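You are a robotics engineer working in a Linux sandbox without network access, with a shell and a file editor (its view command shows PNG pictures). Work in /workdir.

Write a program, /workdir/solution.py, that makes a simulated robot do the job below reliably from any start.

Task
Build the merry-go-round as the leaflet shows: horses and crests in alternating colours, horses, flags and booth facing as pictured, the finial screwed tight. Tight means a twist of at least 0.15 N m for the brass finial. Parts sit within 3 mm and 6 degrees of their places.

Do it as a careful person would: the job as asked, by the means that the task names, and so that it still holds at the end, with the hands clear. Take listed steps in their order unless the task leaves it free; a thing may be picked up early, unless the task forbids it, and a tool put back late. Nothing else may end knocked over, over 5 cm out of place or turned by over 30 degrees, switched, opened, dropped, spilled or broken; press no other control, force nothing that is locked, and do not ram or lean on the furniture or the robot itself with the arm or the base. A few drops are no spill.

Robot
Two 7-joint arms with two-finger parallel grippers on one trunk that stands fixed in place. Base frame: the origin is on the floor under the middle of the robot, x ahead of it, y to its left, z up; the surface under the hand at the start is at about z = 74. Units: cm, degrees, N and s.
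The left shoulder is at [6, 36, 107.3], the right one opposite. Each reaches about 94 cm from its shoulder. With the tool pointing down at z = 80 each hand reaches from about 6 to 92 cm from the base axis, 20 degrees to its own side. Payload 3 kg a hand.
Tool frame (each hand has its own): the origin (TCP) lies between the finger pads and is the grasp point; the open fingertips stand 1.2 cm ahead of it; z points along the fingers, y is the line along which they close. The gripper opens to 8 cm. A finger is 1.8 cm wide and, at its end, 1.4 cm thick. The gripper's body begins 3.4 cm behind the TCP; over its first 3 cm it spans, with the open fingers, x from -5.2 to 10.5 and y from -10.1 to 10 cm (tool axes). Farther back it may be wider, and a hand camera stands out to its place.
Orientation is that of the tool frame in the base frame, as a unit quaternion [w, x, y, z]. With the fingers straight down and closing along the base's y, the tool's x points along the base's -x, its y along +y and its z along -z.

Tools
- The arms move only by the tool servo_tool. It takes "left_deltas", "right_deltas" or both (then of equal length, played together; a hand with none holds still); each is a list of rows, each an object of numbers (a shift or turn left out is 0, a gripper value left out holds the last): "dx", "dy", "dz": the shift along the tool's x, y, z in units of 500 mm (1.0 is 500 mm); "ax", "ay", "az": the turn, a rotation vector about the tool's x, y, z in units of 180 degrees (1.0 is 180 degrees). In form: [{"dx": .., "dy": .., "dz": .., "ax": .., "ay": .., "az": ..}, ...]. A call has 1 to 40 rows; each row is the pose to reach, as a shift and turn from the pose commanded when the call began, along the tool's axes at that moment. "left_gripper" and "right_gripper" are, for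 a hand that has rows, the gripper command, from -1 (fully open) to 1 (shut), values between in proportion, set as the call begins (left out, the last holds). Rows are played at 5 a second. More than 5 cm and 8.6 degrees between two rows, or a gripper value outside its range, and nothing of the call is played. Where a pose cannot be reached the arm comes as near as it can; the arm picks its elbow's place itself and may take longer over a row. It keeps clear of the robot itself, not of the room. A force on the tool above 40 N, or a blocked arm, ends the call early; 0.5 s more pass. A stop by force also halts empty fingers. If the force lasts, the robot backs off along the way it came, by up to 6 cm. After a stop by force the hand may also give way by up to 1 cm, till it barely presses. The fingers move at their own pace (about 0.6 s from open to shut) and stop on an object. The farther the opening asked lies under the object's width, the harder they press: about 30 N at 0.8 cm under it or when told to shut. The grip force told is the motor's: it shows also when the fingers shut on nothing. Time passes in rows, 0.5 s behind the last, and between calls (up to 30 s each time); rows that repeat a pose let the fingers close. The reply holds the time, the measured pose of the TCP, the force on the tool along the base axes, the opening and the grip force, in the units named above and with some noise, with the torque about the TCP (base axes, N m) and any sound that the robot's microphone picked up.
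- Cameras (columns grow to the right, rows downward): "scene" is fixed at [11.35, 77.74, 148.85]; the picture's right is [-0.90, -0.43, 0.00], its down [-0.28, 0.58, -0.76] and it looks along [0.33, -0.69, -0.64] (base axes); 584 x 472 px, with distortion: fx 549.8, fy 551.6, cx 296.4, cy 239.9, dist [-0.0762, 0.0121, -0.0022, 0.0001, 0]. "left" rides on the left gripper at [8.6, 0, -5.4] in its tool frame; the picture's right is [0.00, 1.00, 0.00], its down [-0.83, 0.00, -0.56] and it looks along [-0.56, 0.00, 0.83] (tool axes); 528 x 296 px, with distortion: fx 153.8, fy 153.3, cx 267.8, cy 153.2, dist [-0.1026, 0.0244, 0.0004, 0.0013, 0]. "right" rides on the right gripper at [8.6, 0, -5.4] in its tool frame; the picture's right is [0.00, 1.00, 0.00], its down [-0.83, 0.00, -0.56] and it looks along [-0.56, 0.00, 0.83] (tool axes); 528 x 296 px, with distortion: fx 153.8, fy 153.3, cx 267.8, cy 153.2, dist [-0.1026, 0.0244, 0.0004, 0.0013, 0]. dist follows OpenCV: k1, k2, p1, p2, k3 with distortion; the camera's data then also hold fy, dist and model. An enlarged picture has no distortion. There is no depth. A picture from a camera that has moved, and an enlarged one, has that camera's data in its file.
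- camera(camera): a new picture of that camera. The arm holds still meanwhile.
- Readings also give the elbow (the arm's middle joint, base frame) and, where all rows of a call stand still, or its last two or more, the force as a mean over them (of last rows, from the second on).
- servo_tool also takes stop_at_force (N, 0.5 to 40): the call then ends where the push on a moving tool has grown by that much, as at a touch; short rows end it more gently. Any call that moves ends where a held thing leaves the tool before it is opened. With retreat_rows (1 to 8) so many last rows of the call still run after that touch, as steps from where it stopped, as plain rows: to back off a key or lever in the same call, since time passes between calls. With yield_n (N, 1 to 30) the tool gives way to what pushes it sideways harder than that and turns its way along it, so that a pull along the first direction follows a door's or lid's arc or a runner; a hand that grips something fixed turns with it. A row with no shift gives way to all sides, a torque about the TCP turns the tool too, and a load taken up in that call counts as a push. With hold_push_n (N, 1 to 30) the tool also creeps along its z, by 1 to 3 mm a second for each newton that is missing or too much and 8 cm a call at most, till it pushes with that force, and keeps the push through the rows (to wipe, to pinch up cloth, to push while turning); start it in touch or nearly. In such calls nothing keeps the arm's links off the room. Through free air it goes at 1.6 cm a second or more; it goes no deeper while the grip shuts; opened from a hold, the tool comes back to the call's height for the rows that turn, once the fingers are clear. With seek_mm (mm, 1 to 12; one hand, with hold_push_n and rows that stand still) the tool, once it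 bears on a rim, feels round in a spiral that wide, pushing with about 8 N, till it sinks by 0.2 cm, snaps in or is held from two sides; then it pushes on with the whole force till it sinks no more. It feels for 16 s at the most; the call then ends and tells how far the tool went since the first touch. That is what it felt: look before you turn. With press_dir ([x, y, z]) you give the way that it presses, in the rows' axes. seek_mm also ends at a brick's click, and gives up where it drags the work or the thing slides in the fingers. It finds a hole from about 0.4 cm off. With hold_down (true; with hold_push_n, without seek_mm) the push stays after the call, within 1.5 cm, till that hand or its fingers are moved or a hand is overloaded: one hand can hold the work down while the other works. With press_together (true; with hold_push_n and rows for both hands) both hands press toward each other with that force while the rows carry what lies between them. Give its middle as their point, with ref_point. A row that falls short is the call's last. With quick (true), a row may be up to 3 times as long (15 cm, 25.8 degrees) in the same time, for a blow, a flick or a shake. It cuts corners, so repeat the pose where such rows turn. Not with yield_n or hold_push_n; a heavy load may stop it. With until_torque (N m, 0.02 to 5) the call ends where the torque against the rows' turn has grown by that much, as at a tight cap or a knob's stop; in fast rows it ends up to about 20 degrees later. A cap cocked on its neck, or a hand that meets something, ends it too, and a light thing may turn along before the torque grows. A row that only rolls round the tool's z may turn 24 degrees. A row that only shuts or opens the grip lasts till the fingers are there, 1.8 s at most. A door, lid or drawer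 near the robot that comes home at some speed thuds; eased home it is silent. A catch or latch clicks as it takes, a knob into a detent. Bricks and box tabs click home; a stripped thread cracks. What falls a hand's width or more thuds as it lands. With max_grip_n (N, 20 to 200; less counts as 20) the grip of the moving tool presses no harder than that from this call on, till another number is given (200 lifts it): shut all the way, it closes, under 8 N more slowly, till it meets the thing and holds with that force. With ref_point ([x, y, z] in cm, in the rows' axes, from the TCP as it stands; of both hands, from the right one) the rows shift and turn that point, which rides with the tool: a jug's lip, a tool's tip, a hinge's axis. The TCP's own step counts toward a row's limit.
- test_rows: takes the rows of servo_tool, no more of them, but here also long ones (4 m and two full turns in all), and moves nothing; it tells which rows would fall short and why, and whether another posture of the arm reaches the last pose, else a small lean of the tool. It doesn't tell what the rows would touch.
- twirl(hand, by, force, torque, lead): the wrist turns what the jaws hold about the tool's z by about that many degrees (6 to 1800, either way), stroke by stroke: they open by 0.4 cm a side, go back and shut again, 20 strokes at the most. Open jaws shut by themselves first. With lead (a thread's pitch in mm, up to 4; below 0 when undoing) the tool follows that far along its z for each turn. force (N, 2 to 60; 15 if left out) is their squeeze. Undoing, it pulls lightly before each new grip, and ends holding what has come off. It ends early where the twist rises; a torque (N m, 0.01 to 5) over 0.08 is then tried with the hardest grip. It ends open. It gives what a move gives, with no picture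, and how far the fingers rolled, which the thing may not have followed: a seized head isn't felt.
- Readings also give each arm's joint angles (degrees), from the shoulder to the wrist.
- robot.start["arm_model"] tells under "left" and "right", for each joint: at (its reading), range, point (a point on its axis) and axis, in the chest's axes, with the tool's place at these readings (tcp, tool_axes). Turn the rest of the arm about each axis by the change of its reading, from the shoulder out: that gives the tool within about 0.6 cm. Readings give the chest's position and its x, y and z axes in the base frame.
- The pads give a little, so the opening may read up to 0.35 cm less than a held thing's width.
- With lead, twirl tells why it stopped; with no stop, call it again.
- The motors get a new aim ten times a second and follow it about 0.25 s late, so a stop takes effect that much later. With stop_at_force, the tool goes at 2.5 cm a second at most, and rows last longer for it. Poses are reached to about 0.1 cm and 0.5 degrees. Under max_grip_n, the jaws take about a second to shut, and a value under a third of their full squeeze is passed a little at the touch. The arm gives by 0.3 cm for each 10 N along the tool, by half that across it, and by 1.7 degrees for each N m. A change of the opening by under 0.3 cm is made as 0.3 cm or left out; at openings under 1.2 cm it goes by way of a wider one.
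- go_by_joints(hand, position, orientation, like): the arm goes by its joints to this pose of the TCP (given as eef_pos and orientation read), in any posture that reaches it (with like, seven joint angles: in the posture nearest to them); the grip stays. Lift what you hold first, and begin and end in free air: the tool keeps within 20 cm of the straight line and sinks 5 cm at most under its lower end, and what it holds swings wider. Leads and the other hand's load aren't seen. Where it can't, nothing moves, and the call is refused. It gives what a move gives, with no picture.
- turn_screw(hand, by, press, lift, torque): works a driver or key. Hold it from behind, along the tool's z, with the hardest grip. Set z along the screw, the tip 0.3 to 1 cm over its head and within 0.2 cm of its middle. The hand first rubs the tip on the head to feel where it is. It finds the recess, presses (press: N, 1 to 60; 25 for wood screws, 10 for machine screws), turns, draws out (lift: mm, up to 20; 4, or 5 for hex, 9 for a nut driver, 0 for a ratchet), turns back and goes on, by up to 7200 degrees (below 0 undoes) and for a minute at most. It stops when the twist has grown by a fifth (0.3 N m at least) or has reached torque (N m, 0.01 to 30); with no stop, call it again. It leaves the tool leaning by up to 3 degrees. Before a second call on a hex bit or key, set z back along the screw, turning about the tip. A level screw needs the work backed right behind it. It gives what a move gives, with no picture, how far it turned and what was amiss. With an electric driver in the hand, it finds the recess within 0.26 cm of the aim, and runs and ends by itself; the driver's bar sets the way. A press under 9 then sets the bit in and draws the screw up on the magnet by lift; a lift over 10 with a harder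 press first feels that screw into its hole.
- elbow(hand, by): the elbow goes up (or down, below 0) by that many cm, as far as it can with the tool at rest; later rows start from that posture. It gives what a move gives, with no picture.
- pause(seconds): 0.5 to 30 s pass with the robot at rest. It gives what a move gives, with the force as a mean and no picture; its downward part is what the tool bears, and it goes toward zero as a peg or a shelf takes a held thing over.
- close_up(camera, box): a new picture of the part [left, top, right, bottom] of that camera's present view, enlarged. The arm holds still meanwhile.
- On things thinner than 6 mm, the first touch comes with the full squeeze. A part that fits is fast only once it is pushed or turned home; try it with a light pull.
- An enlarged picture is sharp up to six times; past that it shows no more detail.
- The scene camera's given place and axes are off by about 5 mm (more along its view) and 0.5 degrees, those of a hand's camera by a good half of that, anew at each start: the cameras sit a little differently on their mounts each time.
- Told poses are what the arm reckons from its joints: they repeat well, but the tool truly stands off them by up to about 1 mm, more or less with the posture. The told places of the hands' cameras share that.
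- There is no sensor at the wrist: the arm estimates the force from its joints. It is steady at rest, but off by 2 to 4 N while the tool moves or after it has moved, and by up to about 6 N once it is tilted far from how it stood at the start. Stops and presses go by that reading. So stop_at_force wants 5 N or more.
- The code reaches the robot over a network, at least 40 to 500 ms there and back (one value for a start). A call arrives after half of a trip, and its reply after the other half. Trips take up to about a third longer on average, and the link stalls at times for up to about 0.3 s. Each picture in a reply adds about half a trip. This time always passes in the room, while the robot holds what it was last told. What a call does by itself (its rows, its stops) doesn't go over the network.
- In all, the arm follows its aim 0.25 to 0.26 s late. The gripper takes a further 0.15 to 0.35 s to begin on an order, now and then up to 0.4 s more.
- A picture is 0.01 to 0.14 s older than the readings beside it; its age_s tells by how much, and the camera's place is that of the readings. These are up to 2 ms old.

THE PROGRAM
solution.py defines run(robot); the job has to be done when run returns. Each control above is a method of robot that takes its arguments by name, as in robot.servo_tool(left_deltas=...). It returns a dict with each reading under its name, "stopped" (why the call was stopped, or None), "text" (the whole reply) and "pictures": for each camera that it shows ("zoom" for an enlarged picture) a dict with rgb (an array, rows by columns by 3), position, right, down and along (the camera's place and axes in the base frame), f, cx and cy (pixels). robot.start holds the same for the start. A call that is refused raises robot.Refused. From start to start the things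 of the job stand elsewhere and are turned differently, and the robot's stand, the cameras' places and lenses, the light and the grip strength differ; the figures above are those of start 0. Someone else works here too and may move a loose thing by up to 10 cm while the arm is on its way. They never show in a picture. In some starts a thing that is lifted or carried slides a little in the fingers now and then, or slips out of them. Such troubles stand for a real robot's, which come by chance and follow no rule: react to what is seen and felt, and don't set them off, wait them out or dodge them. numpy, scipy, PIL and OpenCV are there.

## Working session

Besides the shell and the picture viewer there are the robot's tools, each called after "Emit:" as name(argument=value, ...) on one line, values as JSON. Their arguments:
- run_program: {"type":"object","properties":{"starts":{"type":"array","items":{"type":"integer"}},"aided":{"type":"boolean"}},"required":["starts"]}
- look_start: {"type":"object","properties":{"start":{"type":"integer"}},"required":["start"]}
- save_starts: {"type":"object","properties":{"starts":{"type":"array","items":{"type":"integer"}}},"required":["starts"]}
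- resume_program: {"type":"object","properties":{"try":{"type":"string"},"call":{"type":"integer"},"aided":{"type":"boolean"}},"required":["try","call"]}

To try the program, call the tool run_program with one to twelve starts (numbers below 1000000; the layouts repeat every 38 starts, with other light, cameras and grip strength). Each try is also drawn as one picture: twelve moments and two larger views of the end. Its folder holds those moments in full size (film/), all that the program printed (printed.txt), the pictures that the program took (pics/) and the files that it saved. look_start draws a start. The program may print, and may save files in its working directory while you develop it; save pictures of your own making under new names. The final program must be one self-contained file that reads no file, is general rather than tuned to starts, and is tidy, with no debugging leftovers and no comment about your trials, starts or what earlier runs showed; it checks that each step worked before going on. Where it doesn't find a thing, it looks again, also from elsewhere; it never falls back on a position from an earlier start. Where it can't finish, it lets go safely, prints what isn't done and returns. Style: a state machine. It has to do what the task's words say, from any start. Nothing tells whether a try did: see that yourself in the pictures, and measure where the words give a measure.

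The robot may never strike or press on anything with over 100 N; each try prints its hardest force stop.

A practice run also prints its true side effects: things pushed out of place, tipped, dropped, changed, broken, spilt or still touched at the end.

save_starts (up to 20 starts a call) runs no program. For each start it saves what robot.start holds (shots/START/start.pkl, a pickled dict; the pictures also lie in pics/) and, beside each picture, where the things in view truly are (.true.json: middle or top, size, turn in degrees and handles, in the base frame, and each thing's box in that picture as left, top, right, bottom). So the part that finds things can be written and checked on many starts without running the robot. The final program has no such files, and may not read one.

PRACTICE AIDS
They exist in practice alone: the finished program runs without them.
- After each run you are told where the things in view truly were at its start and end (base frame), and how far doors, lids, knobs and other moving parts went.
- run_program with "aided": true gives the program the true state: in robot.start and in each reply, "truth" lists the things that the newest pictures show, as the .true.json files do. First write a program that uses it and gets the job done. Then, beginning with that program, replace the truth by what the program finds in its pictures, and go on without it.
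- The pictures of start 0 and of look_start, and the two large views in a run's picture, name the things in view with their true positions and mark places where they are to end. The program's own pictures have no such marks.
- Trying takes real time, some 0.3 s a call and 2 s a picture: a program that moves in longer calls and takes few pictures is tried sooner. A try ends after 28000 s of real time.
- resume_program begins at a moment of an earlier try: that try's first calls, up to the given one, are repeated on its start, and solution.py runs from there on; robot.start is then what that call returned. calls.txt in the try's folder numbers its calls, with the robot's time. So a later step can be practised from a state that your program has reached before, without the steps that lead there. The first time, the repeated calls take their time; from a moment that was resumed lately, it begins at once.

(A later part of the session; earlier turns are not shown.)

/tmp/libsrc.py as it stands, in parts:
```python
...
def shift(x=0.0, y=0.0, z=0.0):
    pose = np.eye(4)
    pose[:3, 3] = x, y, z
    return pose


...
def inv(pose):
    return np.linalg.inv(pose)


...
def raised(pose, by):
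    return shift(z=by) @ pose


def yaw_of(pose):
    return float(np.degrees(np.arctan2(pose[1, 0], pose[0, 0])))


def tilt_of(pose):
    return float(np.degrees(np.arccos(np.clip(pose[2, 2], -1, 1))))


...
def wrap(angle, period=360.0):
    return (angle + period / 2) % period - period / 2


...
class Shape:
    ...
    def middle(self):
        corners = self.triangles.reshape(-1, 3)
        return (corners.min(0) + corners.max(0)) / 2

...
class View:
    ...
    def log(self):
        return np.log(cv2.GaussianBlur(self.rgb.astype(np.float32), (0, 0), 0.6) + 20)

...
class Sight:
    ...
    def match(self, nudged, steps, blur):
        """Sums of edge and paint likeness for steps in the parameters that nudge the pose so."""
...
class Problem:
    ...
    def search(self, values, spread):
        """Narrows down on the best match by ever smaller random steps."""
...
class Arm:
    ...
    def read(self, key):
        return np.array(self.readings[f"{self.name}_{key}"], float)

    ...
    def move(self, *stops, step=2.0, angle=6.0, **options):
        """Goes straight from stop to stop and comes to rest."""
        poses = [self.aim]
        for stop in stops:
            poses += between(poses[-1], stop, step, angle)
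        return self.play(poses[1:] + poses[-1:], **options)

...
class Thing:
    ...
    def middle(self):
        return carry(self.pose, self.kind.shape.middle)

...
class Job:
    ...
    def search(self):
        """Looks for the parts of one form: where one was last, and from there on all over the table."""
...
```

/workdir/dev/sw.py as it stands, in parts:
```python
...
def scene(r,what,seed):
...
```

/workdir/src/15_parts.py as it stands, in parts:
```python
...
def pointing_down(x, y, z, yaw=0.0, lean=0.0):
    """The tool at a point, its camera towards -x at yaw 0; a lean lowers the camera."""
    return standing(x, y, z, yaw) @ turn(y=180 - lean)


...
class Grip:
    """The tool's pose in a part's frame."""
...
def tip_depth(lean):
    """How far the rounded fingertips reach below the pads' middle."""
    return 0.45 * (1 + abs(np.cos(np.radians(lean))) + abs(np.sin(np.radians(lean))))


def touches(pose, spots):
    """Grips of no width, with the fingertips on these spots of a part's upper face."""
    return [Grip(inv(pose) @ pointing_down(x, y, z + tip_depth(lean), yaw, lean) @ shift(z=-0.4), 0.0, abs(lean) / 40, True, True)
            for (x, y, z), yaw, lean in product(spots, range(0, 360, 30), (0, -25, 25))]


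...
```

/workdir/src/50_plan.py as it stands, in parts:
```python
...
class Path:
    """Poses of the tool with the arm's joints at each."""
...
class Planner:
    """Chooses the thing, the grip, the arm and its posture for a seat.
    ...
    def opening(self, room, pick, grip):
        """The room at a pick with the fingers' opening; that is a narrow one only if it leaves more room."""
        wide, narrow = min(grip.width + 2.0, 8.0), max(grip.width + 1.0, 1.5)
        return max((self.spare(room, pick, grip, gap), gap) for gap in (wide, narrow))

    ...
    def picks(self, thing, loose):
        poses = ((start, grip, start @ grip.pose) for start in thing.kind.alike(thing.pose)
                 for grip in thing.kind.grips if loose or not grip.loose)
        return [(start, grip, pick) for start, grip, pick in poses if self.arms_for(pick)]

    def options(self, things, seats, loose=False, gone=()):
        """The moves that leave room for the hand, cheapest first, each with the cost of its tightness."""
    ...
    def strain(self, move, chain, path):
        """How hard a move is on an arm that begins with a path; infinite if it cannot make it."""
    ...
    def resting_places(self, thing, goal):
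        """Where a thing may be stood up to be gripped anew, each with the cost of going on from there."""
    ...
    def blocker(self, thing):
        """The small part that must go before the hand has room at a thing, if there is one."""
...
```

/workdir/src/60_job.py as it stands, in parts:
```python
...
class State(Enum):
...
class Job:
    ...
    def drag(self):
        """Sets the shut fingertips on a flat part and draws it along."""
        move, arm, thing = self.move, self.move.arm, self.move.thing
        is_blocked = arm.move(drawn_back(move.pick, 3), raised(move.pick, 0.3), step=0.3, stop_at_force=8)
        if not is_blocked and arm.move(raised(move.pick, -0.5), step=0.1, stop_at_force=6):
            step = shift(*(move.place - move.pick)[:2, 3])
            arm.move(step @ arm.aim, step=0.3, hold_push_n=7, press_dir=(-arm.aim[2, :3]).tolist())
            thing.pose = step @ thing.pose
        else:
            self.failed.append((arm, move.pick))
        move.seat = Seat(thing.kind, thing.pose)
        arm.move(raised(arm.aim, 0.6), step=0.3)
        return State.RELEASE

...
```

```bash
cd /workdir; ls runs | tail -8; for d in runs/043_*; do echo $d; grep -n -i "drag\|force\|stop" $d/log.txt | cut -c1-200 | head -20; done
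```

```text
042_start201
042_start202
042_start208
042_start226
042_start227
043_start190
043_start194
043_start227
runs/043_start190
94:DRAG call 86
96:  #88 servo_tool r rows 10 t 200 pos [49.78  5.39 75.8 ] F [0.2 1.3 0.3] Tz 0.15 gap 0.0 gf 23.8 J [  6  48  37 110 -46  38  12] STOP stopped in row 8 (right hand): the force on the tool changed by
97:  #89 servo_tool r rows 16 t 202 pos [51.47  5.41 75.8 ] F [-1.7 -0.4 -1.6] Tz 0.10 gap 0.0 gf 0.1 J [  6  50  36 107 -46  39  10] STOP stopped in row 9 (right hand): the force on the tool passed i
109:  #99 go_by_joints r rows 0 t 229 pos [ 48.02 -50.02 101.93] F [ 0.2 -1.6  0.8] Tz 0.20 gap 2.2 gf 0.1 J [ -8 -14 -10 142  -3  52 -16]  stops so far: 1, the hardest at 40 N
112:DRAG call 102
114:  #104 servo_tool l rows 11 t 244 pos [51.09  5.57 75.72] F [0.1 1.8 1.6] Tz 0.03 gap 0.0 gf 23.4 J [-82 -65 118 119  79  55  48] STOP stopped in row 8 (left hand): the force on the tool changed b
runs/043_start194
95:DRAG call 91
97:  #93 servo_tool r rows 10 t 182 pos [65.76  3.54 75.84] F [-0.1 -1.1  0.9] Tz 0.11 gap 0.0 gf 20.7 J [-117  -64  140   80   46   53  -49] STOP stopped in row 10 (right hand): the force on the tool
109:DRAG call 103
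111:  #105 servo_tool l rows 10 t 214 pos [67.35  5.61 75.79] F [ 2.8  0.2 -0.7] Tz 0.21 gap 0.0 gf 19.7 J [ 19  50   8  92 -10  39  93] STOP stopped in row 10 (left hand): the force on the tool chang
runs/043_start227
67:  #69 servo_tool l rows 7 t 123 pos [59.53 47.54 81.73] F [0.9 3.3 2.2] Tz 0.38 gap 2.6 gf 0.0 J [ -43   73   56   69  -46  119 -164] STOP stopped in row 6 (left hand): the force on the tool change
96:DRAG call 92
98:  #94 servo_tool l rows 10 t 177 pos [64.86 19.48 75.8 ] F [-1.2  0.9  0.5] Tz 0.06 gap 0.0 gf 17.7 J [ 12  40   4 111  -5  29 -41] STOP stopped in row 8 (left hand): the force on the tool changed 
99:  #95 servo_tool l rows 29 t 179 pos [65.75 19.44 75.83] F [-0.9  0.1  0.9] Tz 0.07 gap 0.0 gf 0.8 J [ 11  41   4 109  -5  30 -42] STOP stopped in row 6 (left hand): the force on the tool passed it
```

```bash
cd /workdir; sed -n 94,120p runs/043_start190/log.txt | cut -c1-420; echo; sed -n 96,102p runs/043_start227/log.txt | cut -c1-420;echo; sed -n 95,100p runs/043_start194/log.txt | cut -c1-300;  sed -n 109,114p runs/043_start194/log.txt | cut -c1-300; cat runs/043_*/printed.txt | cut -c1-200
```

```text
DRAG call 86
  #87 servo_tool r rows 23 t 198 pos [49.73  5.41 76.09] F [-0.6  1.3  0.5] Tz 0.24 gap 0.0 gf 24.4 J [  6  48  37 110 -46  38  12]  
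  #88 servo_tool r rows 10 t 200 pos [49.78  5.39 75.8 ] F [0.2 1.3 0.3] Tz 0.15 gap 0.0 gf 23.8 J [  6  48  37 110 -46  38  12] STOP stopped in row 8 (right hand): the force on the tool changed by as much as was asked; the commanded pose now lies on the row's line, as far along as the tool got right joints allow a turn about the tool's z of: [170.0, -230.0] stopped in row 8 (right hand): the force on the tool change
  #89 servo_tool r rows 16 t 202 pos [51.47  5.41 75.8 ] F [-1.7 -0.4 -1.6] Tz 0.10 gap 0.0 gf 0.1 J [  6  50  36 107 -46  39  10] STOP stopped in row 9 (right hand): the force on the tool passed its limit at 40 N (the readings are from after the stop); the commanded pose is now the measured one right joints allow a turn about the tool's z of: [170.0, -230.0] stops so far: 1, the hardest at 40 N stopped in row 9 (rig
  #90 servo_tool r rows 4 t 204 pos [51.45  5.42 76.39] F [-0.3 -2.2  0.1] Tz 0.07 gap 0.0 gf 0.1 J [  6  49  37 108 -45  39  10]  
RELEASE call 90
  #91 servo_tool r rows 3 t 206 pos [51.45  5.42 76.39] F [ 0.  -2.1  0.3] Tz 0.06 gap 2.2 gf 0.1 J [  6  49  37 108 -45  39  10]  
  #92 servo_tool r rows 10 t 209 pos [51.46  5.43 82.38] F [ 1.  -1.9 -1.2] Tz 0.05 gap 2.2 gf 0.0 J [  3  42  42 110 -40  43   7]  
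CHECK call 92
    fit white horse v[93] s0.60 e 0.78 p 0.72 n  405 d [-2.44  0.1   0.06  1.29  0.74  0.43] lean 89.3  0.1s
  #95 servo_tool r rows 8 t 213 pos [50.52  3.97 83.57] F [ 1.6  0.9 -0.7] Tz 0.12 gap 2.2 gf 0.0 J [ -5  42  49 114 -45  46 -25]  
    fit white horse v[93, 96] s0.60 e 0.78 p 0.74 n  888 d [ 0.   -0.03  0.1   0.87 -0.3  -0.51] lean 90.3  0.2s
    fit white horse v[93, 96] s0.60 e 0.77 p 0.74 n  884 d [-0.   -0.    0.1   0.8   0.02  0.2 ] lean 90.0  0.2s
APPROACH call 96
  #98 servo_tool r rows 25 t 224 pos [ 47.9  -49.92 101.94] F [ 1.6  0.1 -0.1] Tz 0.12 gap 2.2 gf 0.1 J [-130   35  115  141  -36   61    9]  
  #99 go_by_joints r rows 0 t 229 pos [ 48.02 -50.02 101.93] F [ 0.2 -1.6  0.8] Tz 0.20 gap 2.2 gf 0.1 J [ -8 -14 -10 142  -3  52 -16]  stops so far: 1, the hardest at 40 N
  #101 servo_tool l rows 22 t 235 pos [51.28  5.44 81.78] F [-1.   1.9  0. ] Tz 0.02 gap 0.0 gf 23.9 J [-78 -61 110 122  73  59  50]  
    fit white horse v[102] s0.60 e 0.78 p 0.70 n  549 d [-0.14  0.08 -0.04  1.55  0.69  0.08] lean 89.3  0.3s
DRAG call 102
  #103 servo_tool l rows 24 t 241 pos [51.15  5.5  76.15] F [-0.4  0.9  1. ] Tz 0.00 gap 0.0 gf 24.1 J [-82 -65 117 120  78  56  48]  
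  #104 servo_tool l rows 11 t 244 pos [51.09  5.57 75.72] F [0.1 1.8 1.6] Tz 0.03 gap 0.0 gf 23.4 J [-82 -65 118 119  79  55  48] STOP stopped in row 8 (left hand): the force on the tool changed by as much as was asked; the commanded pose now lies on the row's line, as far along as the tool got left joints allow a turn about the tool's z of: [280.0, -70.0] stops so far: 1, the hardest at 40 N stopped in row 8 (left h
  #105 servo_tool l rows 16 t 248 pos [55.21  5.38 75.71] F [-2.8  0.8  8.1] Tz 0.05 gap 0.0 gf 23.6 J [-88 -68 118 112  77  57  49]  
  #106 servo_tool l rows 4 t 250 pos [55.21  5.43 76.06] F [ 0.7  1.8 -0.3] Tz 0.08 gap 0.0 gf 23.8 J [-88 -68 117 112  77  58  49]  
RELEASE call 106
  #107 servo_tool l rows 3 t 251 pos [55.22  5.43 76.07] F [ 0.8  1.8 -0.2] Tz 0.08 gap 2.2 gf 0.1 J [-88 -68 117 112  77  58  49]  
  #108 servo_tool l rows 11 t 254 pos [55.23  5.44 82.03] F [-1.1  2.  -0.8] Tz 0.01 gap 2.2 gf 0.1 J [-84 -63 111 115  72  61  51]  
CHECK call 108

DRAG call 92
  #93 servo_tool l rows 23 t 175 pos [64.8  19.51 76.1 ] F [-1.3  0.6  0.6] Tz -0.05 gap 0.0 gf 18.3 J [ 12  40   4 111  -5  29 -42]  
  #94 servo_tool l rows 10 t 177 pos [64.86 19.48 75.8 ] F [-1.2  0.9  0.5] Tz 0.06 gap 0.0 gf 17.7 J [ 12  40   4 111  -5  29 -41] STOP stopped in row 8 (left hand): the force on the tool changed by as much as was asked; the commanded pose now lies on the row's line, as far along as the tool got left joints allow a turn about the tool's z of: [200.0, -200.0] stopped in row 8 (left hand): the force on the tool change
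  #95 servo_tool l rows 29 t 179 pos [65.75 19.44 75.83] F [-0.9  0.1  0.9] Tz 0.07 gap 0.0 gf 0.8 J [ 11  41   4 109  -5  30 -42] STOP stopped in row 6 (left hand): the force on the tool passed its limit at 40 N (the readings are from after the stop); the commanded pose is now the measured one left joints allow a turn about the tool's z of: [200.0, -200.0] stops so far: 1, the hardest at 40 N stopped in row 6 (left 
  #96 servo_tool l rows 4 t 180 pos [65.77 19.43 76.35] F [-0.4  0.1  0.1] Tz 0.03 gap 0.0 gf 0.1 J [ 11  40   4 109  -5  30 -42]  
RELEASE call 96
  #97 servo_tool l rows 3 t 182 pos [65.77 19.43 76.35] F [-0.4  0.   0.2] Tz 0.03 gap 2.2 gf 0.0 J [ 11  40   4 109  -5  30 -42]  

DRAG call 91
  #92 servo_tool r rows 24 t 179 pos [65.72  3.47 76.16] F [ 0.2 -1.   1.5] Tz 0.11 gap 0.0 gf 20.5 J [-117  -64  140   80   46   53  -49]  
  #93 servo_tool r rows 10 t 182 pos [65.76  3.54 75.84] F [-0.1 -1.1  0.9] Tz 0.11 gap 0.0 gf 20.7 J [-117  -64  140   80   46   53  -49] STOP stopped in row 10 (right hand): the force on the tool changed by as much as was asked; the commanded pose now lies on the row's line, as far along as the to
  #94 servo_tool r rows 11 t 184 pos [67.79  5.12 75.84] F [-1.3 -1.8  7.8] Tz 0.05 gap 0.0 gf 20.0 J [-120  -69  140   70   46   56  -46]  
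  #95 servo_tool r rows 4 t 186 pos [67.79  5.1  76.16] F [1.1 0.4 1.1] Tz 0.06 gap 0.0 gf 20.4 J [-120  -68  140   71   46   56  -46]  
RELEASE call 95
DRAG call 103
  #104 servo_tool l rows 24 t 212 pos [67.37  5.6  76.2 ] F [ 1.6  1.  -1. ] Tz 0.16 gap 0.0 gf 19.5 J [ 19  50   8  92 -10  39  93]  
  #105 servo_tool l rows 10 t 214 pos [67.35  5.61 75.79] F [ 2.8  0.2 -0.7] Tz 0.21 gap 0.0 gf 19.7 J [ 19  50   8  92 -10  39  93] STOP stopped in row 10 (left hand): the force on the tool changed by as much as was asked; the commanded pose now lies on the row's line, as far along as the tool got 
  #106 servo_tool l rows 11 t 217 pos [69.41  4.1  75.79] F [-1.1  1.9  8.8] Tz 0.10 gap 0.0 gf 19.2 J [ 20  54   8  84 -10  43  92]  
  #107 servo_tool l rows 4 t 219 pos [69.38  4.07 75.88] F [ 1.8 -0.5 -1. ] Tz 0.07 gap 0.0 gf 19.5 J [ 20  54   8  84 -10  43  92]  
RELEASE call 107
blue crest no lay
white horse z 74.2 lean 0 want [4. 0.] got [1.6 0.1] turned 1
white horse z 74.2 lean 0 want [4. 0.] got [ 3.3 -0.1] turned 0
flag no lay
Not done: platform, white horse, brown horse, white horse, brown horse, white horse, brown horse, column, upper deck, teal crest, blue crest, blue crest, teal crest, blue crest, teal crest, canopy, fi
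seated 0 attempts 00000000000000000000 pinches 00000000000000000000 calls 112 real 187 cpu 59 MB 304
blue crest no lay
white horse z 74.3 lean 0 want [2.  1.5] got [1.7 1.4] turned 0
white horse z 74.3 lean 0 want [ 2.  -1.5] got [ 2.  -1.4] turned 0
flag no drag [ 56.4  -51.67  78.31] 0.5239773134073855
Not done: platform, white horse, brown horse, white horse, brown horse, white horse, brown horse, column, upper deck, teal crest, blue crest, blue crest, teal crest, blue crest, teal crest, canopy, fi
seated 0 attempts 00000000000000000000 pinches 00000000000000000000 calls 112 real 181 cpu 59 MB 305
blue crest no lay
white horse z 74.2 lean 0 want [8. 0.] got [ 8. -0.] turned 1
CRASH ^^
    return umr_minimum(a, axis, None, out, keepdims, initial, where)
ValueError: zero-size array to reduction operation minimum which has no identity

Not done: platform, white horse, brown horse, white horse, brown horse, white horse, brown horse, column, upper deck, teal crest, blue crest, blue crest, teal crest, blue crest, teal crest, canopy, fi
seated 0 attempts 00000000000000000000 pinches 00000000000000000000 calls 127 real 239 cpu 110 MB 306
```

```bash
cd /workdir; cat dev/ed.py | head -20; python - <<'E'
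import re
p='src/60_job.py'; s=open(p).read()
a='''            step = shift(*(move.place - move.pick)[:2, 3])
            arm.move(step @ arm.aim, step=0.3, hold_push_n=7, press_dir=(-arm.aim[2, :3]).tolist())
            thing.pose = step @ thing.pose
'''
b='''            pressed = raised(arm.aim, -0.25)
            arm.move(pressed, shift(*(move.place - move.pick)[:2, 3]) @ pressed, step=0.3, stop_at_force=20)
            thing.pose = shift(*(arm.pose - pressed)[:2, 3]) @ thing.pose
'''
assert a in s; s=s.replace(a,b)
a='''        arm.move(raised(arm.aim, 0.6), step=0.3)
        return State.RELEASE'''
b='''        arm.move(raised(arm.aim, 0.9), step=0.3)
        return State.RELEASE'''
assert a in s; s=s.replace(a,b)
open(p,'w').write(s)
p='src/15_parts.py'; s=open(p).read()
a='''    return [Grip(inv(pose) @ pointing_down(x, y, z + tip_depth(lean), yaw, lean) @ shift(z=-0.4), 0.0, abs(lean) / 40, True, True)
'''
b='''    return [Grip(inv(pose) @ pointing_down(x, y, z + tip_depth(lean), yaw, lean) @ shift(z=-0.4),
                 0.0, abs(lean) / 40, loose=True, grazes=True)
'''
assert a in s; s=s.replace(a,b)
open(p,'w').write(s)
E
awk 'length>122{print FILENAME": "FNR": "length}' src/*.py; sed -n 300,311p src/60_job.py; cat dev/swa.sh; cat dev/sw.py
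```

```text
def sub(f,a,b):
    f='/workdir/src/'+[x for x in __import__('os').listdir('/workdir/src') if x.startswith(str(f))][0]
    s=open(f).read(); assert s.count(a)==1,(s.count(a),a); open(f,'w').write(s.replace(a,b))
def between_(f,a,b,new):
    f='/workdir/src/'+[x for x in __import__('os').listdir('/workdir/src') if x.startswith(str(f))][0]
    s=open(f).read(); i=s.index(a); j=s.index(b,i+1); open(f,'w').write(s[:i]+new+s[j:])
src/15_parts.py: 65: 123
src/60_job.py: 184: 123
            if thing.kind is not PLINTH:
                self.world.things.remove(thing)
            return self.lose(thing)
        if thing.kind is not move.seat.kind or not near(move.start, thing.pose, 0.5, 6):
            return State.PLAN
        move.start = thing.pose
        if thing.kind.holder and tilt_of(thing.pose) < 10 and abs(move.pick[2, 1]) > 0.02:
            move.start = standing(*thing.pose[:3, 3], yaw_of(thing.pose))    # held cocked, it would stick in its socket
        if len(move.views) > 1 and not self.travel(arm, drawn_back(move.pick, HOVER)):
            return State.PLAN
        return State.GRASP if move.grip.width else State.DRAG

#!/bin/bash
# swa.sh "kinds" "seeds": both cores
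for g in 041 042; do ( for k in $1; do for s in $2; do python sw.py $k $s $g | sed "s/^0/$k $s 0/"; done; done > /tmp/sw_$g.txt 2>&1 ) & done; wait
cat /tmp/sw_041.txt /tmp/sw_042.txt | cut -c1-170
"""drop sweep: python sw.py KIND SEED RUN... ; the dropped part is the last of its kind"""
from sim import *
def scene(r,what,seed):
    n=int(os.path.basename(sorted(glob.glob(rdir(r)+'/st/*_PLAN.pkl'))[0])[:4]); job=loadstate(r,n); W=job.world
    rg=np.random.default_rng([seed,int(r.split('start')[1])]); job.robot=type('R',(),dict(Refused=Ref)); job.is_tight=True
    job.seats=leaflet_seats(job.plinth); pl=job.plinth.thing
    for a in job.arms.values(): setj(a,rest_pose(a),rest_postures(a)[0])
    P=Planner(W,job.arms.values(),[],False)
    if not P.is_handy(pl):
        hp=P.handy_places(pl)
        if hp: pl.pose=min(hp,key=lambda s:s[1])[0].pose
    kinds={'crest':CRESTS,'horse':HORSES,'flag':[FLAG],'booth':[BOOTH],'finial':[FINIAL],'column':[COLUMN]}[what]; kind=kinds[rg.integers(len(kinds))]
    last=[s for s in job.seats if s.kind is kind][-1]
    for s in job.seats[:job.seats.index(last)]:
        f=job.free(s.kind); th=f[rg.integers(len(f))] if f else W.add(s.kind,s.pose); th.pose=s.pose; s.take(th)
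    job.seats=job.seats[:job.seats.index(last)+1]
    f=job.free(kind); th=f[0] if f else W.add(kind,last.pose); room=Room(W,[th]); a,b=th.middle,last.pose[:3,3]
    edge=max(m.middle[0] for m in W.all_of(MAT))-19
    while True:
        p=a+rg.random()*(b-a)+rg.normal(size=3)*5; rests=kind.rests()[1:]
        pose=standing(*p[:2],W.level(p),rg.uniform(0,360))@rests[rg.integers(len(rests))]
        if kind.holder or kind is BOOTH: pose=pose@turn(z=rg.choice([0,180]))
        pose=raised(pose,float(W.level(p))-kind.shape.lowest(pose)); sk=carry(pose,kind.shape.skin)
        if room.tree.query(sk)[0].min()>0.35 and np.ptp(W.level(sk))==0 and p[0]>edge+2 and carry(inv(W.all_of(LEAFLET)[0].pose),p)[1]<0 and np.abs(carry(inv(pl.pose),p)[:2]-(0,-1.7)).max()>9: break
    th.pose=pose
    return job,th
if __name__=='__main__':
  what,seed=sys.argv[1],int(sys.argv[2]); tot=[]
  for a in sys.argv[3:]:
    for d in sorted(glob.glob('/workdir/runs/'+a+'*')):
        r=d.split('/')[-1]; job,th=scene(r,what,seed); rel=(th.middle-job.plinth.thing.middle)[:2].round(); top=np.degrees(np.arctan2(*th.pose[1::-1,2])); t=time.time()
        out=simrun(job,False); code=''.join('G' if o=='GIVEUP' else 'N' if 'NONE' in o else '!' if ' !no' in o else 'D' if '!drag' in o else 'L' if o.startswith('REST') and not o.startswith('REST0') else 'R' if o.startswith('REST') else 's' for o in out)
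        tot.append(code)
        if len(code)>3 or 'N' in code: print(r[:3]+r[9:],'plinth',job.plinth.thing.middle[:2].round(),'rel',rel,'top %.0f'%top,code,'%.0fs'%(time.time()-t),flush=True)
  print(what,' '.join(tot))
```

```bash
cd /workdir; cat src/40_world.py
```

```text
# ---------------------------------------------------------------- what stands where

# By how much a pose may be off, as shifts and turns in the base axes.
ROUGH = (0.6, 0.6, 0.15, 1.5, 1.5, 8)
CLOSE = (0.2, 0.2, 0.1, 0.5, 0.5, 2)


@dataclass(eq=False)
class Thing:
    """A thing that has been seen. Its carrier, if any, is an arm or another thing."""
    kind: Kind
    local: np.ndarray
    carrier: object = None

    @property
    def pose(self):
        return self.local if self.carrier is None else self.carrier.pose @ self.local

    @pose.setter
    def pose(self, pose):
        self.local = pose if self.carrier is None else inv(self.carrier.pose) @ pose

    @property
    def middle(self):
        return carry(self.pose, self.kind.shape.middle)

    @property
    def skin(self):
        return carry(self.pose, self.kind.shape.skin)

    def pass_to(self, carrier):
        pose, self.carrier = self.pose, carrier
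        self.pose = pose

    @property
    def root(self):
        return self.carrier.root if isinstance(self.carrier, Thing) else self

    def rides_on(self, carrier):
        return self is carrier or self.carrier is carrier or (
            isinstance(self.carrier, Thing) and self.carrier.rides_on(carrier))


class World:
    """The table and all that has been seen on it."""

    def __init__(self, table):
        self.table = table
        self.things = []
        self.clutter = np.zeros((0, 3))

    def add(self, kind, pose):
        self.things.append(Thing(kind, pose))
        return self.things[-1]

    def all_of(self, *kinds):
        return [thing for thing in self.things if thing.kind in kinds]

    def level(self, points):
        """The height of the table or the mat under each point."""
        flat = np.array(points, float)[..., :2]
        heights = np.full(flat.shape[:-1], self.table)
        for mat in self.all_of(MAT):
            inside = np.abs((flat - mat.pose[:2, 3]) @ mat.pose[:2, :2]).max(-1) < MAT_SIDE / 2
            heights = np.where(inside, self.table + MAT_HEIGHT, heights)
        return heights

    def cover(self, view, middle, radius, without=()):
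        """The triangles that may stand between a camera and a ball."""
        eye = view.camera[:3, 3]
        ray, triangles = middle - eye, [carry(view.tool, hand_triangles(view.gap))] if view.gap is not None else []
        for thing in self.things:
            pose = view.tool @ thing.local if isinstance(thing.carrier, Arm) else thing.pose
            offset = carry(pose, thing.kind.shape.middle) - eye
            in_line = norm(np.clip(offset @ ray / (ray @ ray), 0, 1) * ray - offset) < thing.kind.shape.radius + radius
            if in_line and thing.kind is not MAT and thing not in without:
                triangles.append(carry(pose, thing.kind.shape.triangles))
        return np.concatenate([np.zeros((0, 3, 3)), *triangles])

    def sightings(self, shape, pose, views, without=()):
        """The views that may show a shape, each with what may hide it."""
        middle = carry(pose, shape.middle)
        return [(shape, view, self.cover(view, middle, shape.radius + 1, without)) for view in views
                if view.frames(middle, -0.7 * shape.radius * view.scale(middle))]

    def measure(self, shape, pose, views, spread, without=(), **options):
        return fit(self.sightings(shape, pose, views, without), pose, spread, **options)

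    def group(self, thing):
        return [other for other in self.things if other.rides_on(thing)]

    def locate(self, thing, views, spread, poses=None, alone=False, keep=True, **options):
        """Measures a thing, alone or with all that rides on it, and keeps the pose if it is credible.

        Of several poses to begin with, the first is preferred where the views cannot tell.
        """
        group = [thing] if alone else self.group(thing)
        shape = joined(other.kind.shape.at(inv(thing.pose) @ other.pose) for other in group)
        found = best((self.measure(shape, pose, views, spread, group, **options) for pose in poses or [thing.pose]), 0.04)
        if keep and found.is_fair:
            thing.pose = found.pose if thing.carrier else self.laid_flat(thing.kind, found.pose)
        return found

    def laid_flat(self, kind, pose):
        """The exact pose of a flat part that is seen lying on the table or a mat; any other pose as it is."""
        middle, face = carry(pose, kind.shape.middle), pose[:3, 1] * np.sign(pose[2, 1])
        flat = shift(*middle) @ turn(*np.degrees(np.cross(face, (0, 0, 1)))) @ shift(*-middle) @ pose
        flat = raised(flat, float(self.level(middle)) - kind.shape.lowest(flat))
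        is_flat = np.abs(carry(flat, kind.shape.ends) - carry(pose, kind.shape.ends)).max() < 0.35
        return flat if kind.holder and lies(pose) and is_flat else pose

    def recognise(self, kind, pose, views, without=()):
        """The kind of this form whose paint is seen at a pose; the given one where that is unclear."""
        def evidence(other):
            found = self.measure(other.shape, pose, views, [0.01] * 6, without, tries=0)
            return found.paint * found.dabs + 2 * (other is kind)

        return max(family_of(kind), key=evidence)

    def fresh_pixels(self, view, paint):
        """A mask of a view without the leaflet and the patches where known parts show a paint."""
        mask = np.ones(view.size[::-1], np.uint8)
        for thing in self.things:
            shape = thing.kind.shape
            marks = thing.skin[::20] if thing.kind is LEAFLET else carry(thing.pose, shape.dabs[shape.paints == paint])
            marks = marks[view.frames(marks, -50)]
            if len(marks) and thing.kind is not MAT:
                hull = cv2.convexHull(view.project(marks).astype(np.int32))
                cv2.fillConvexPoly(mask, hull, 0)
                cv2.polylines(mask, [hull], True, 0, int(view.scale(thing.middle)) + 2)
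        return mask

    def paint_peaks(self, kind, rest, views, centre, reach, lifts):
        """Poses round a centre, so high over the ground, at which a kind's paints stand out; the likeliest first."""
        shape = kind.shape
        step = max(shape.radius / 12, 0.25)
        rim, half = int(1.2 * shape.radius / step) + 6, int(reach / step)
        axis = step * np.arange(-half - rim, half + rim + 1)
        places = (grid(axis, axis) + centre[:2]).reshape(len(axis), len(axis), 2)
        places = np.dstack([places, self.level(places)])
        paints = sorted(set(shape.paints) & {PAINT[name] for name in kind.marks})
        masks = {paint: [self.fresh_pixels(view, paint) for view in views] for paint in paints}

        @lru_cache(None)
        def layer(paint, height):
            points = places + (0, 0, height * step)
            total, weight = 0.0, 0.5 * len(views)
            for view, mask in zip(views, masks[paint]):
                pixels = view.project(points).astype(np.float32)
                seen = cv2.remap(mask, pixels, None, cv2.INTER_NEAREST) * view.scale(centre)
                total += seen * view.feature(view.level(centre, 0.7 * step), pixels, 2 + paint)
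                weight += seen
            return total / weight

        def share(paint, points):
            cells = np.rint(points / step).astype(int) + (rim, rim, 0)
            return np.mean([layer(paint, z)[x:x + 2 * half + 1, y:y + 2 * half + 1] for x, y, z in cells], axis=0)

        def score(pose):
            marks = [carry(turn(z=yaw) @ pose, shape.dabs) for yaw in range(0, 360, 15)]
            inside = np.max([np.mean([np.log(share(paint, points[shape.paints == paint]) + 0.1) for paint in paints], 0)
                             for points in marks], axis=0)
            around = np.c_[ring(1.2 * shape.radius + 1, 12), np.full(12, carry(pose, shape.middle)[2])]
            return (np.exp(inside) - 0.1) * (1 - min((share(paint, around) for paint in paints), key=np.mean))

        scores = np.array([score(raised(rest, lift)) for lift in lifts])
        peaks = (scores >= maximum_filter(scores, (3, 9, 9))) & (scores > 0.08)
        middles = np.array([places[rim:-rim, rim:-rim] + (0, 0, lift) for lift in lifts])
        return [shift(*place) @ rest for place in middles[peaks][np.argsort(-scores[peaks])]]

    def settle(self, kind, poses, views, askew, without=()):
        """The best fit of a thing near any of some poses, turned any way round; askew, it needn't rest on the ground."""
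        shape = kind.shape
        sightings = self.sightings(shape, poses[0], views, without)
        if not sightings:
            return Fit()
        slack = max(shape.radius / 10, 0.35)
        spread = np.array([slack, slack, 0.2, 2.0, 2.0, 8]) / np.repeat([1, max(shape.radius / 8, 1)], 3)
        spread += askew * np.array([0.1, 0.1, 0.3, 8, 8, 0])
        steps = RANDOM.normal(size=(1500 if askew else 300, 6)) * spread * (1, 1, askew, askew, askew, 1)
        trials = []
        for pose in poses:
            for yaw in np.arange(0, 360 if tilt_of(pose) > 15 else kind.period, 2.5 * spread[5]):
                problem = posing(sightings, kind.spun(pose, yaw), spread)
                values, score = problem.best_step(np.zeros(6), steps, slack / 2 * (1 + askew))
                trials.append((score, problem.poses_for(values)[0]))
        trials.sort(key=lambda trial: -trial[0])
        spread *= 0.5, 0.5, 1, 1, 1, 0.5
        found = best(fit(sightings, pose, spread, tries=1 + 2 * askew) for _, pose in trials[:2 + len(poses)])
        if found.edges < 0.35:
            return found
        poses = [kind.spun(found.pose, 180), *kind.mistakable(found.pose)]
        return best([found, *(fit(sightings, pose, spread, tries=1) for pose in poses)])

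    def resettle(self, thing, views, least_edges):
        """Tells whether a part is seen near its place in some other pose, at rest or tumbled, and keeps that pose."""
        kind, middle = thing.kind, thing.middle
        rests = [shift(*middle[:2], self.level(middle)) @ rest for rest in kind.rests()]
        for askew, poses in ((False, rests), (True, [shift(*middle) @ pose for pose in kind.tumbles()])):
            found = self.settle(kind, poses, views, askew, [thing])
            if found.is_fair and found.edges > least_edges and not self.is_taken(kind, found.pose, thing):
                thing.pose = self.laid_flat(kind, found.pose)
                return True
        return False

    def is_taken(self, kind, pose, but=None):
        """Whether a known part is where a thing would be."""
        middle = carry(pose, kind.shape.middle)
        return any(norm(thing.middle - middle) < 1.2 or np.linalg.norm(thing.skin - middle, axis=1).min() < 0.3
                   for thing in self.things if thing.kind.grips and thing is not but)

    def gather(self, kinds, count, views, centre, reach, askew=False):
        """Adds so many things of one form from round a centre, as far as they are seen.

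        A thing that has fallen may be askew: it may lie on others or lean on them.
        """
        added, doubtful = [], []
        lifts = np.arange(0.4, 16, 1.2) if askew else [0.0]

        def add(kind, found):
            if len(added) < count and not self.is_taken(kind, found.pose):
                added.append(self.add(self.recognise(kind, found.pose, views), self.laid_flat(kind, found.pose)))

        for rest, kind in product(kinds[0].rests(), kinds):
            tried, misses, peaks = [], 0, None
            while len(added) < count and misses < 5:
                peaks = peaks or iter(self.paint_peaks(kind, rest, views, centre, reach, lifts))
                pose = next((pose for pose in peaks if not self.is_taken(kind, pose)
                             and not any(near(pose, other, 0.7, 1) for other in tried)), None)
                if pose is None:
                    break
                tried.append(pose)
                found = self.settle(kind, [pose], views, askew)
                if found.is_sure and not self.is_taken(kind, found.pose):
                    add(kind, found)
                    peaks = None
                else:
                    misses += 0.5 if found.is_fair else 1
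                    doubtful += [(kind, found)] * bool(found.is_fair)
        for kind, found in sorted(doubtful, key=lambda guess: -guess[1].merit):
            add(kind, found)
        for thing in added:
            is_on_mat = abs(thing.pose[2, 3] - self.table - MAT_HEIGHT) < 0.4
            if thing.kind.holder and is_on_mat and tilt_of(thing.pose) < 10 and not self.holder_of(thing):
                self.add(thing.kind.holder, standing(*thing.pose[:3, 3], yaw_of(thing.pose)))
        self.clutter = self.clutter[self.is_unexplained(self.clutter)]
        return added

    def lacks(self, kind):
        """How many things of a kind's form have not been found."""
        count = sum(count for kit in KIT.values() for kinds, count in kit if kind in kinds)
        return max(count - len(self.all_of(*family_of(kind))), 0)

    def take_stock(self, kind, views, centre):
        """Renews the poses and paints of the loose parts of a kind's form round a centre; forgets those not seen."""
        for thing in self.all_of(*family_of(kind)):
            if thing.carrier is None and norm((thing.middle - centre)[:2]) < 15:
                if self.locate(thing, views, ROUGH, thing.kind.mistakable(thing.pose)).edges > 0.58:
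                    thing.kind = self.recognise(thing.kind, thing.pose, views, [thing])
                else:
                    self.things.remove(thing)

    def find_again(self, thing, views):
        """Looks for a thing that has been pushed aside with all that rides on it."""
        starts = (shift(x, y) @ thing.pose for x, y in sorted(grid((0, -7, 7), (0, -7, 7)), key=norm))
        fits = (self.locate(thing, views, (3, 3, 0.1, 0.3, 0.3, 10), [pose], keep=False, tries=3) for pose in starts)
        found = next((found for found in fits if found.edges > 0.55), None)
        if found:
            thing.pose = found.pose
        return found is not None

    def holder_of(self, thing):
        return next((holder for holder in self.all_of(thing.kind.holder)
                     if norm(holder.pose[:3, 3] - thing.pose[:3, 3]) < 1), None)

    def is_unexplained(self, places):
        """Which places are well away from all known things."""
        known = np.concatenate([np.zeros((1, 2)), *(thing.skin[:, :2] for thing in self.things)])
        return cKDTree(known).query(places[:, :2])[0] > 2

    def find_clutter(self, views, centre, reach):
        """Takes for an obstacle what stands beside the mats and is brightly coloured in every view."""
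        axis, heights = np.arange(-reach, reach + 0.1, 1.5), np.arange(1, 17, 1.5)
        places = grid(axis, axis) + centre[:2]
        places = places[self.is_unexplained(places)]
        points = np.array([np.c_[places, np.full(len(places), self.table + z)] for z in heights])
        framed = np.array([view.frames(points) for view in views])
        plain = np.array([sum(view.feature(1, view.project(points), 2 + PAINT[name]) for name in ("wood", "grey"))
                          for view in views])
        solid = (framed.sum(0) >= 3) & ((framed * plain).max(0) < 0.6)
        self.clutter = np.concatenate([self.clutter, points[np.logical_and.accumulate(solid)]])


def find_cast(views, plinth):
    """By how much a camera's hues are off, from the plinth's paints."""
    offsets, usual = [], np.array([samples[0] for samples in PAINTS.values()])
    for view in views:
        sight = Sight(PLINTH.shape, plinth.pose, view, np.zeros((0, 3, 3)))
        columns, rows = np.rint(view.project(sight.dabs)).astype(int).T
        offsets.extend(hues(view.rgb[rows, columns]) - usual[sight.paints])
    return np.median(offsets, axis=0)


def find_mount(world, plinth, views, pad_view):
    """Fits where a camera sits on its hand, together with the plinth's pose. Changes the views."""
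    if len(world.sightings(PLINTH.shape, plinth.pose, views)) < max(len(views), 2):
        return MOUNT, Fit()
    pads = [(pad_shape(pad_view.gap), pad_view, np.zeros((0, 3, 3)))]
    seen = fit(pads, pad_view.tool, (0.3, 0.3, 0.3, 0.1, 0.1, 0.1), tries=4).pose
    mount = inv(seen) @ pad_view.camera
    for view in (*views, pad_view):
        view.mount = mount
    sightings = world.sightings(PLINTH.shape, plinth.pose, views, [plinth])
    start = fit(sightings, plinth.pose, (0.5, 0.5, 0.4, 0.1, 0.1, 1.5)).pose

    def poses_for(values):
        poses = [start @ twist(values[:6])] * len(views) + [pad_view.tool]
        return [view.camera @ inv(twist(values[6:])) @ inv(view.camera) @ pose
                for view, pose in zip((*views, pad_view), poses)]

    spread = (0.3, 0.3, 0.3, 0.05, 0.05, 1, 0.15, 0.15, 0.15, 0.4, 0.4, 0.4)
    found = Problem(sightings + pads, poses_for, spread).adjust(np.zeros(12), (6, 4, 2.5, 2))
    found.pose = start @ twist(found.values[:6])
    return mount @ twist(found.values[6:]), found
```

```bash
cd /workdir; sed -n 65p src/15_parts.py; sed -n 184p src/60_job.py; cd dev; (time timeout 550 ./swa.sh "booth finial column" "1") 2>&1 | tail -40
```

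```text
    """Light, loose grips on a flat part that has tumbled: across it at (x, z, width, slant), or on its faces at (x, z)."""
        centres = sorted((plinth.middle + (-2, y, 0) for y in (0, 29, -29, 54, -54)), key=lambda other: norm(other - last))

real	9m10.005s
user	8m30.682s
sys	0m0.393s
```

```bash
cd /workdir/dev; pkill -f sw.py; cat /tmp/sw_041.txt /tmp/sw_042.txt | cut -c1-170; nproc; ps aux --sort=-%cpu | head -5 | cut -c1-150
```

```text
booth 1 041222 plinth [ 53. -10.] rel [-12.  -5.] top 82 NNNNG 79s
booth 1 041224 plinth [51. -1.] rel [ -9. -11.] top 2 NNNNG 93s
booth Rs s Ls Rs Rs LRs Ls s s NNNNG s NNNNG
booth 1 042193 plinth [55.  2.] rel [ -9. -32.] top -33 NNNNG 37s
booth LRs LRs Rs NNNNG Rs Ls s Rs s Rs Rs s
finial RRs LLs Ls Rs LRs Rs LLs LRs LRs LLs LRs LLs
column 1 042191 plinth [64. -2.] rel [ -2. -28.] top -27 NNNNG 11s
column 1 042192 plinth [67.  0.] rel [  2. -21.] top -158 NNNNG 6s
column 1 042193 plinth [55.  2.] rel [-11. -27.] top -79 NNNNG 9s
column 1 042194 plinth [59. -7.] rel [ -4. -14.] top -26 RRRsss 19s
column 1 042196 plinth [58. -1.] rel [ -1. -14.] top -22 NNNNG 18s
column 1 042197 plinth [59.  2.] rel [  0. -23.] top 77 NNNNG 10s
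column 1 042201 plinth [62. -2.] rel [ -2. -14.] top -31 NNNNG 17s
column 1 042202 plinth [60. -3.] rel [ -1. -28.] top 69 NNNNG 13s
column 1 042208 plinth [58.  9.] rel [  0. -24.] top -171 NNNNG 10s
column 1 042226 plinth [67.  4.] rel [  1. -28.] top -89 LNNNG 10s
column 1 042227 plinth [60.  4.] rel [ -1. -27.] top -35 LNNNG 13s
column Rs NNNNG NNNNG NNNNG RRRsss NNNNG NNNNG NNNNG NNNNG NNNNG LNNNG LNNNG
2
USER       PID %CPU %MEM    VSZ   RSS TTY      STAT START   TIME COMMAND
root         1  0.4  0.3  67316 15204 ?        S<Ll 06:45   4:19 /process_api --firecracker-init --addr 0.0.0.0:2024 --max-ws-buffer-size 32768 --bloc
root      2296  0.3  0.0      0     0 ?        I    07:42   3:24 [kdamond.0]
root        15  0.0  0.0      0     0 ?        I    06:45   0:10 [rcu_preempt]
```

```bash
cd /workdir; python - <<'E'
import glob,collections,re
C=collections.Counter(); n=0; L=[]
for f in sorted(glob.glob('runs/0*/log.txt')):
    t=open(f).read().split('\n'); 
    if any('DROP ' in l for l in t): continue
    if sum(l.startswith('APPROACH') for l in t)<15: continue
    n+=1; cur=None; prev=None
    for l in t:
        if l.startswith('APPROACH call'): cur=re.sub(r'.*real \d+ (.*?) (left|right).*',r'\1',l)
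        if l.startswith('RECOVER'): C[cur.split()[-1]]+=1; L.append((f[5:-8],cur,prev))
        if re.match(r'[A-Z_]+ call',l): prev=l.split()[0]
print(n,C); print(collections.Counter(x[2] for x in L)); print([x[0] for x in L if x[1].split()[-1] in('column','platform','deck','canopy','booth','finial')])
E
```

```text
80 Counter({'horse': 10, 'crest': 5, 'canopy': 3, 'column': 2, 'plinth': 2, 'finial': 2, 'flag': 2, 'platform': 1, 'booth': 1, 'deck': 1})
Counter({'CARRY': 24, 'LIFT': 3, 'PUT_BACK': 2})
['030_start32', '030_start36', '030_start36', '034_start100', '034_start82', '034_start82', '038_start175', '041_start205', '042_start191', '042_start192']
```

```bash
cd /workdir; for r in 030_start32 030_start36 034_start100 034_start82 038_start175 041_start205 042_start191 042_start192; do echo "== $r: $(grep -h 'Not done\|is built' runs/$r/printed.txt | cut -c1-70)"; python - $r <<'E'
import sys,re
t=open('runs/%s/log.txt'%sys.argv[1]).read().split('\n'); cur=None; show=0
for l in t:
    if l.startswith('APPROACH call'):
        cur=l
        if show: print('   next:',l[9:150]); show-=1
    if l.startswith('RECOVER') and re.search('column|platform|deck|canopy|booth|finial|plinth',cur): print(' drop:',cur[9:110]); show=2
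E
done
```

```text
== 030_start32: The merry-go-round is built and its finial is tight.
 drop: call 585 real 818 column left REST at [ 43.55 -38.11  80.22] yaws -22 45 leans 45 45 cost 6.63 None
   next: call 705 real 935 column left seat at [59.94 28.49 80.17] yaws -15 0 leans 0 0 cost 2.60 None
   next: call 726 real 977 upper deck right seat at [ 61.02 -45.88  75.48] yaws -32 0 leans 0 0 cost 3.96 None
== 030_start36: Not done: finial, booth, flag, flag
 drop: call 253 real 472 column right seat at [ 66.43 -28.3   80.22] yaws -10 0 leans 0 0 cost 2.58 None
   next: call 289 real 505 column right seat at [ 66.6  -25.71  80.26] yaws -10 0 leans 0 0 cost 2.95 [ -7.23 -14.56 -11.03 142.45  -3.5   51.91 -15.7
   next: call 311 real 535 upper deck right seat at [ 83.34 -29.6   75.47] yaws -2 30 leans 0 0 cost 4.37 None
 drop: call 552 real 867 canopy left seat at [66.8  30.87 76.36] yaws 28 1 leans 0 1 cost 1.35 None
   next: call 582 real 892 canopy left seat at [66.77 30.87 76.33] yaws 23 1 leans 0 1 cost 1.35 None
   next: call 607 real 937 finial right REST at [58.21 -8.46 75.65] yaws 98 0 leans 25 25 cost 3.81 [ -7.23 -14.56 -11.03 142.45  -3.5   51.91 -15.75]
== 034_start100: The merry-go-round is built and its finial is tight.
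 drop: call 80 real 333 platform left seat at [71.86 37.47 75.76] yaws 13 0 leans 1 0 cost 3.62 None
   next: call 119 real 407 platform left seat at [71.88 37.23 75.8 ] yaws 12 0 leans 0 0 cost 3.57 None
   next: call 144 real 435 white horse left seat at [68.24 17.27 78.54] yaws -6 -0 leans 0 0 cost 1.75 None
== 034_start82: The merry-go-round is built and its finial is tight.
 drop: call 446 real 744 canopy left seat at [50.01 26.71 76.31] yaws 27 0 leans 0 0 cost 1.20 None
   next: call 476 real 769 canopy left seat at [61.38 16.46 75.99] yaws -56 0 leans 5 0 cost 1.46 None
   next: call 501 real 809 finial right REST at [ 55.3  -41.31  75.99] yaws 29 -30 leans 10 10 cost 2.11 None
 drop: call 553 real 869 finial right seat at [ 64.08 -38.37  76.42] yaws 1 0 leans 0 0 cost 1.29 None
   next: call 584 real 893 finial right seat at [ 64.11 -37.73  76.3 ] yaws -6 0 leans 0 0 cost 1.47 None
   next: call 704 real 1173 booth right seat at [ 44.06 -15.19  76.37] yaws 21 -2 leans 30 30 cost 2.67 [-93.79 -43.91  69.28 139.24  44.67  67.33 -52
== 038_start175: The merry-go-round is built and its finial is tight.
 drop: call 476 real 792 finial right REST at [ 59.66 -26.57  76.05] yaws 56 60 leans 0 0 cost -0.10 [ -7.24
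   next: call 511 real 826 finial right REST at [ 57.29 -23.9   75.79] yaws 99 -30 leans 16 25 cost 3.11 None
   next: call 533 real 855 finial right REST at [ 64.59 -26.31  76.05] yaws 151 60 leans 46 35 cost 5.39 None
== 041_start205: Not done: booth, flag, flag
 drop: call 649 real 1363 booth right REST at [ 42.9  -44.39  74.95] yaws -12 -90 leans 29 60 cost 9.31 [ 59
== 042_start191: The merry-go-round is built and its finial is tight.
 drop: call 423 real 840 canopy left seat at [52.47 19.21 76.32] yaws -3 13 leans 0 0 cost 1.16 None
   next: call 459 real 885 canopy left seat at [58.21 16.77 76.3 ] yaws -12 -2 leans 0 0 cost 1.17 None
   next: call 484 real 930 finial right seat at [ 44.04 -37.41  75.45] yaws -2 -3 leans 0 0 cost 1.55 None
== 042_start192: The merry-go-round is built and its finial is tight.
 drop: call 269 real 552 upper deck right seat at [ 77.71 -30.29  75.45] yaws -1 0 leans 0 0 cost 4.00 None
   next: call 297 real 575 upper deck right seat at [ 77.64 -30.26  75.33] yaws -2 0 leans 1 0 cost 4.01 None
   next: call 322 real 609 blue crest right seat at [ 61.12 -14.99  76.26] yaws 88 90 leans 0 0 cost 1.25 None
```

```bash
cd /workdir/dev; cat > u7.py <<'E'
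from sw import *
what,seed=sys.argv[1],int(sys.argv[2])
for r in sys.argv[3:]:
    r=r[:3]+'_start'+r[3:]; job,th=scene(r,what,seed); W=job.world; P=Planner(W,job.arms.values(),[],False); goal=job.seats[-1]
    pk=P.picks(th,True); room=P.room_without()
    ok=[(s,g,p) for s,g,p in pk if P.opening(room,p,g)[0]>0.15]
    rp=P.resting_places(th,goal); t=time.time()
    op=list(islice(P.options([th],rp,True),20))
    print(r,th.middle.round(),'picks',len(pk),'roomy',len(ok),'rests',len(rp),'options',len(op),'blocker',getattr(getattr(P.blocker(th),'kind',0),'name',0),'%.0fs'%(time.time()-t),[ (round(180-tilt_of(p)),round(wrap(yaw_of(p)-180))) for s,g,p in ok[:4]],[P.strain(m,a.chain,Path([a.aim],[a.joints])) for m,_ in op[:3] for a in job.arms.values()])
E
python u7.py column 1 042191 042192 042193 042196 042197 042201 042202 042208 042226 2>&1 | cut -c1-250; python u7.py booth 1 041222 041224 042193 2>&1 | cut -c1-250
```

```text
042_start191 [ 62. -30.  76.] picks 66 roomy 0 rests 120 options 0 blocker flag 1s [] []
042_start192 [ 69. -21.  76.] picks 66 roomy 18 rests 120 options 0 blocker 0 1s [(45, -158), (40, -158), (35, -158), (45, -158)] []
042_start193 [ 44. -26.  76.] picks 66 roomy 0 rests 120 options 0 blocker 0 1s [] []
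042_start196 [ 57. -15.  76.] picks 66 roomy 0 rests 120 options 0 blocker 0 2s [] []
042_start197 [ 59. -21.  76.] picks 66 roomy 0 rests 120 options 0 blocker blue crest 1s [] []
042_start201 [ 60. -16.  76.] picks 66 roomy 0 rests 120 options 0 blocker teal crest 1s [] []
042_start202 [ 58. -30.  76.] picks 66 roomy 0 rests 120 options 0 blocker 0 2s [] []
042_start208 [ 59. -15.  76.] picks 66 roomy 0 rests 120 options 0 blocker teal crest 1s [] []
042_start226 [ 69. -24.  76.] picks 66 roomy 0 rests 120 options 0 blocker flag 1s [] []
041_start222 [ 41. -16.  75.] picks 114 roomy 0 rests 120 options 0 blocker 0 12s [] []
041_start224 [ 43. -11.  75.] picks 114 roomy 0 rests 120 options 0 blocker 0 13s [] []
042_start193 [ 46. -30.  76.] picks 114 roomy 0 rests 120 options 0 blocker flag 2s [] []
```

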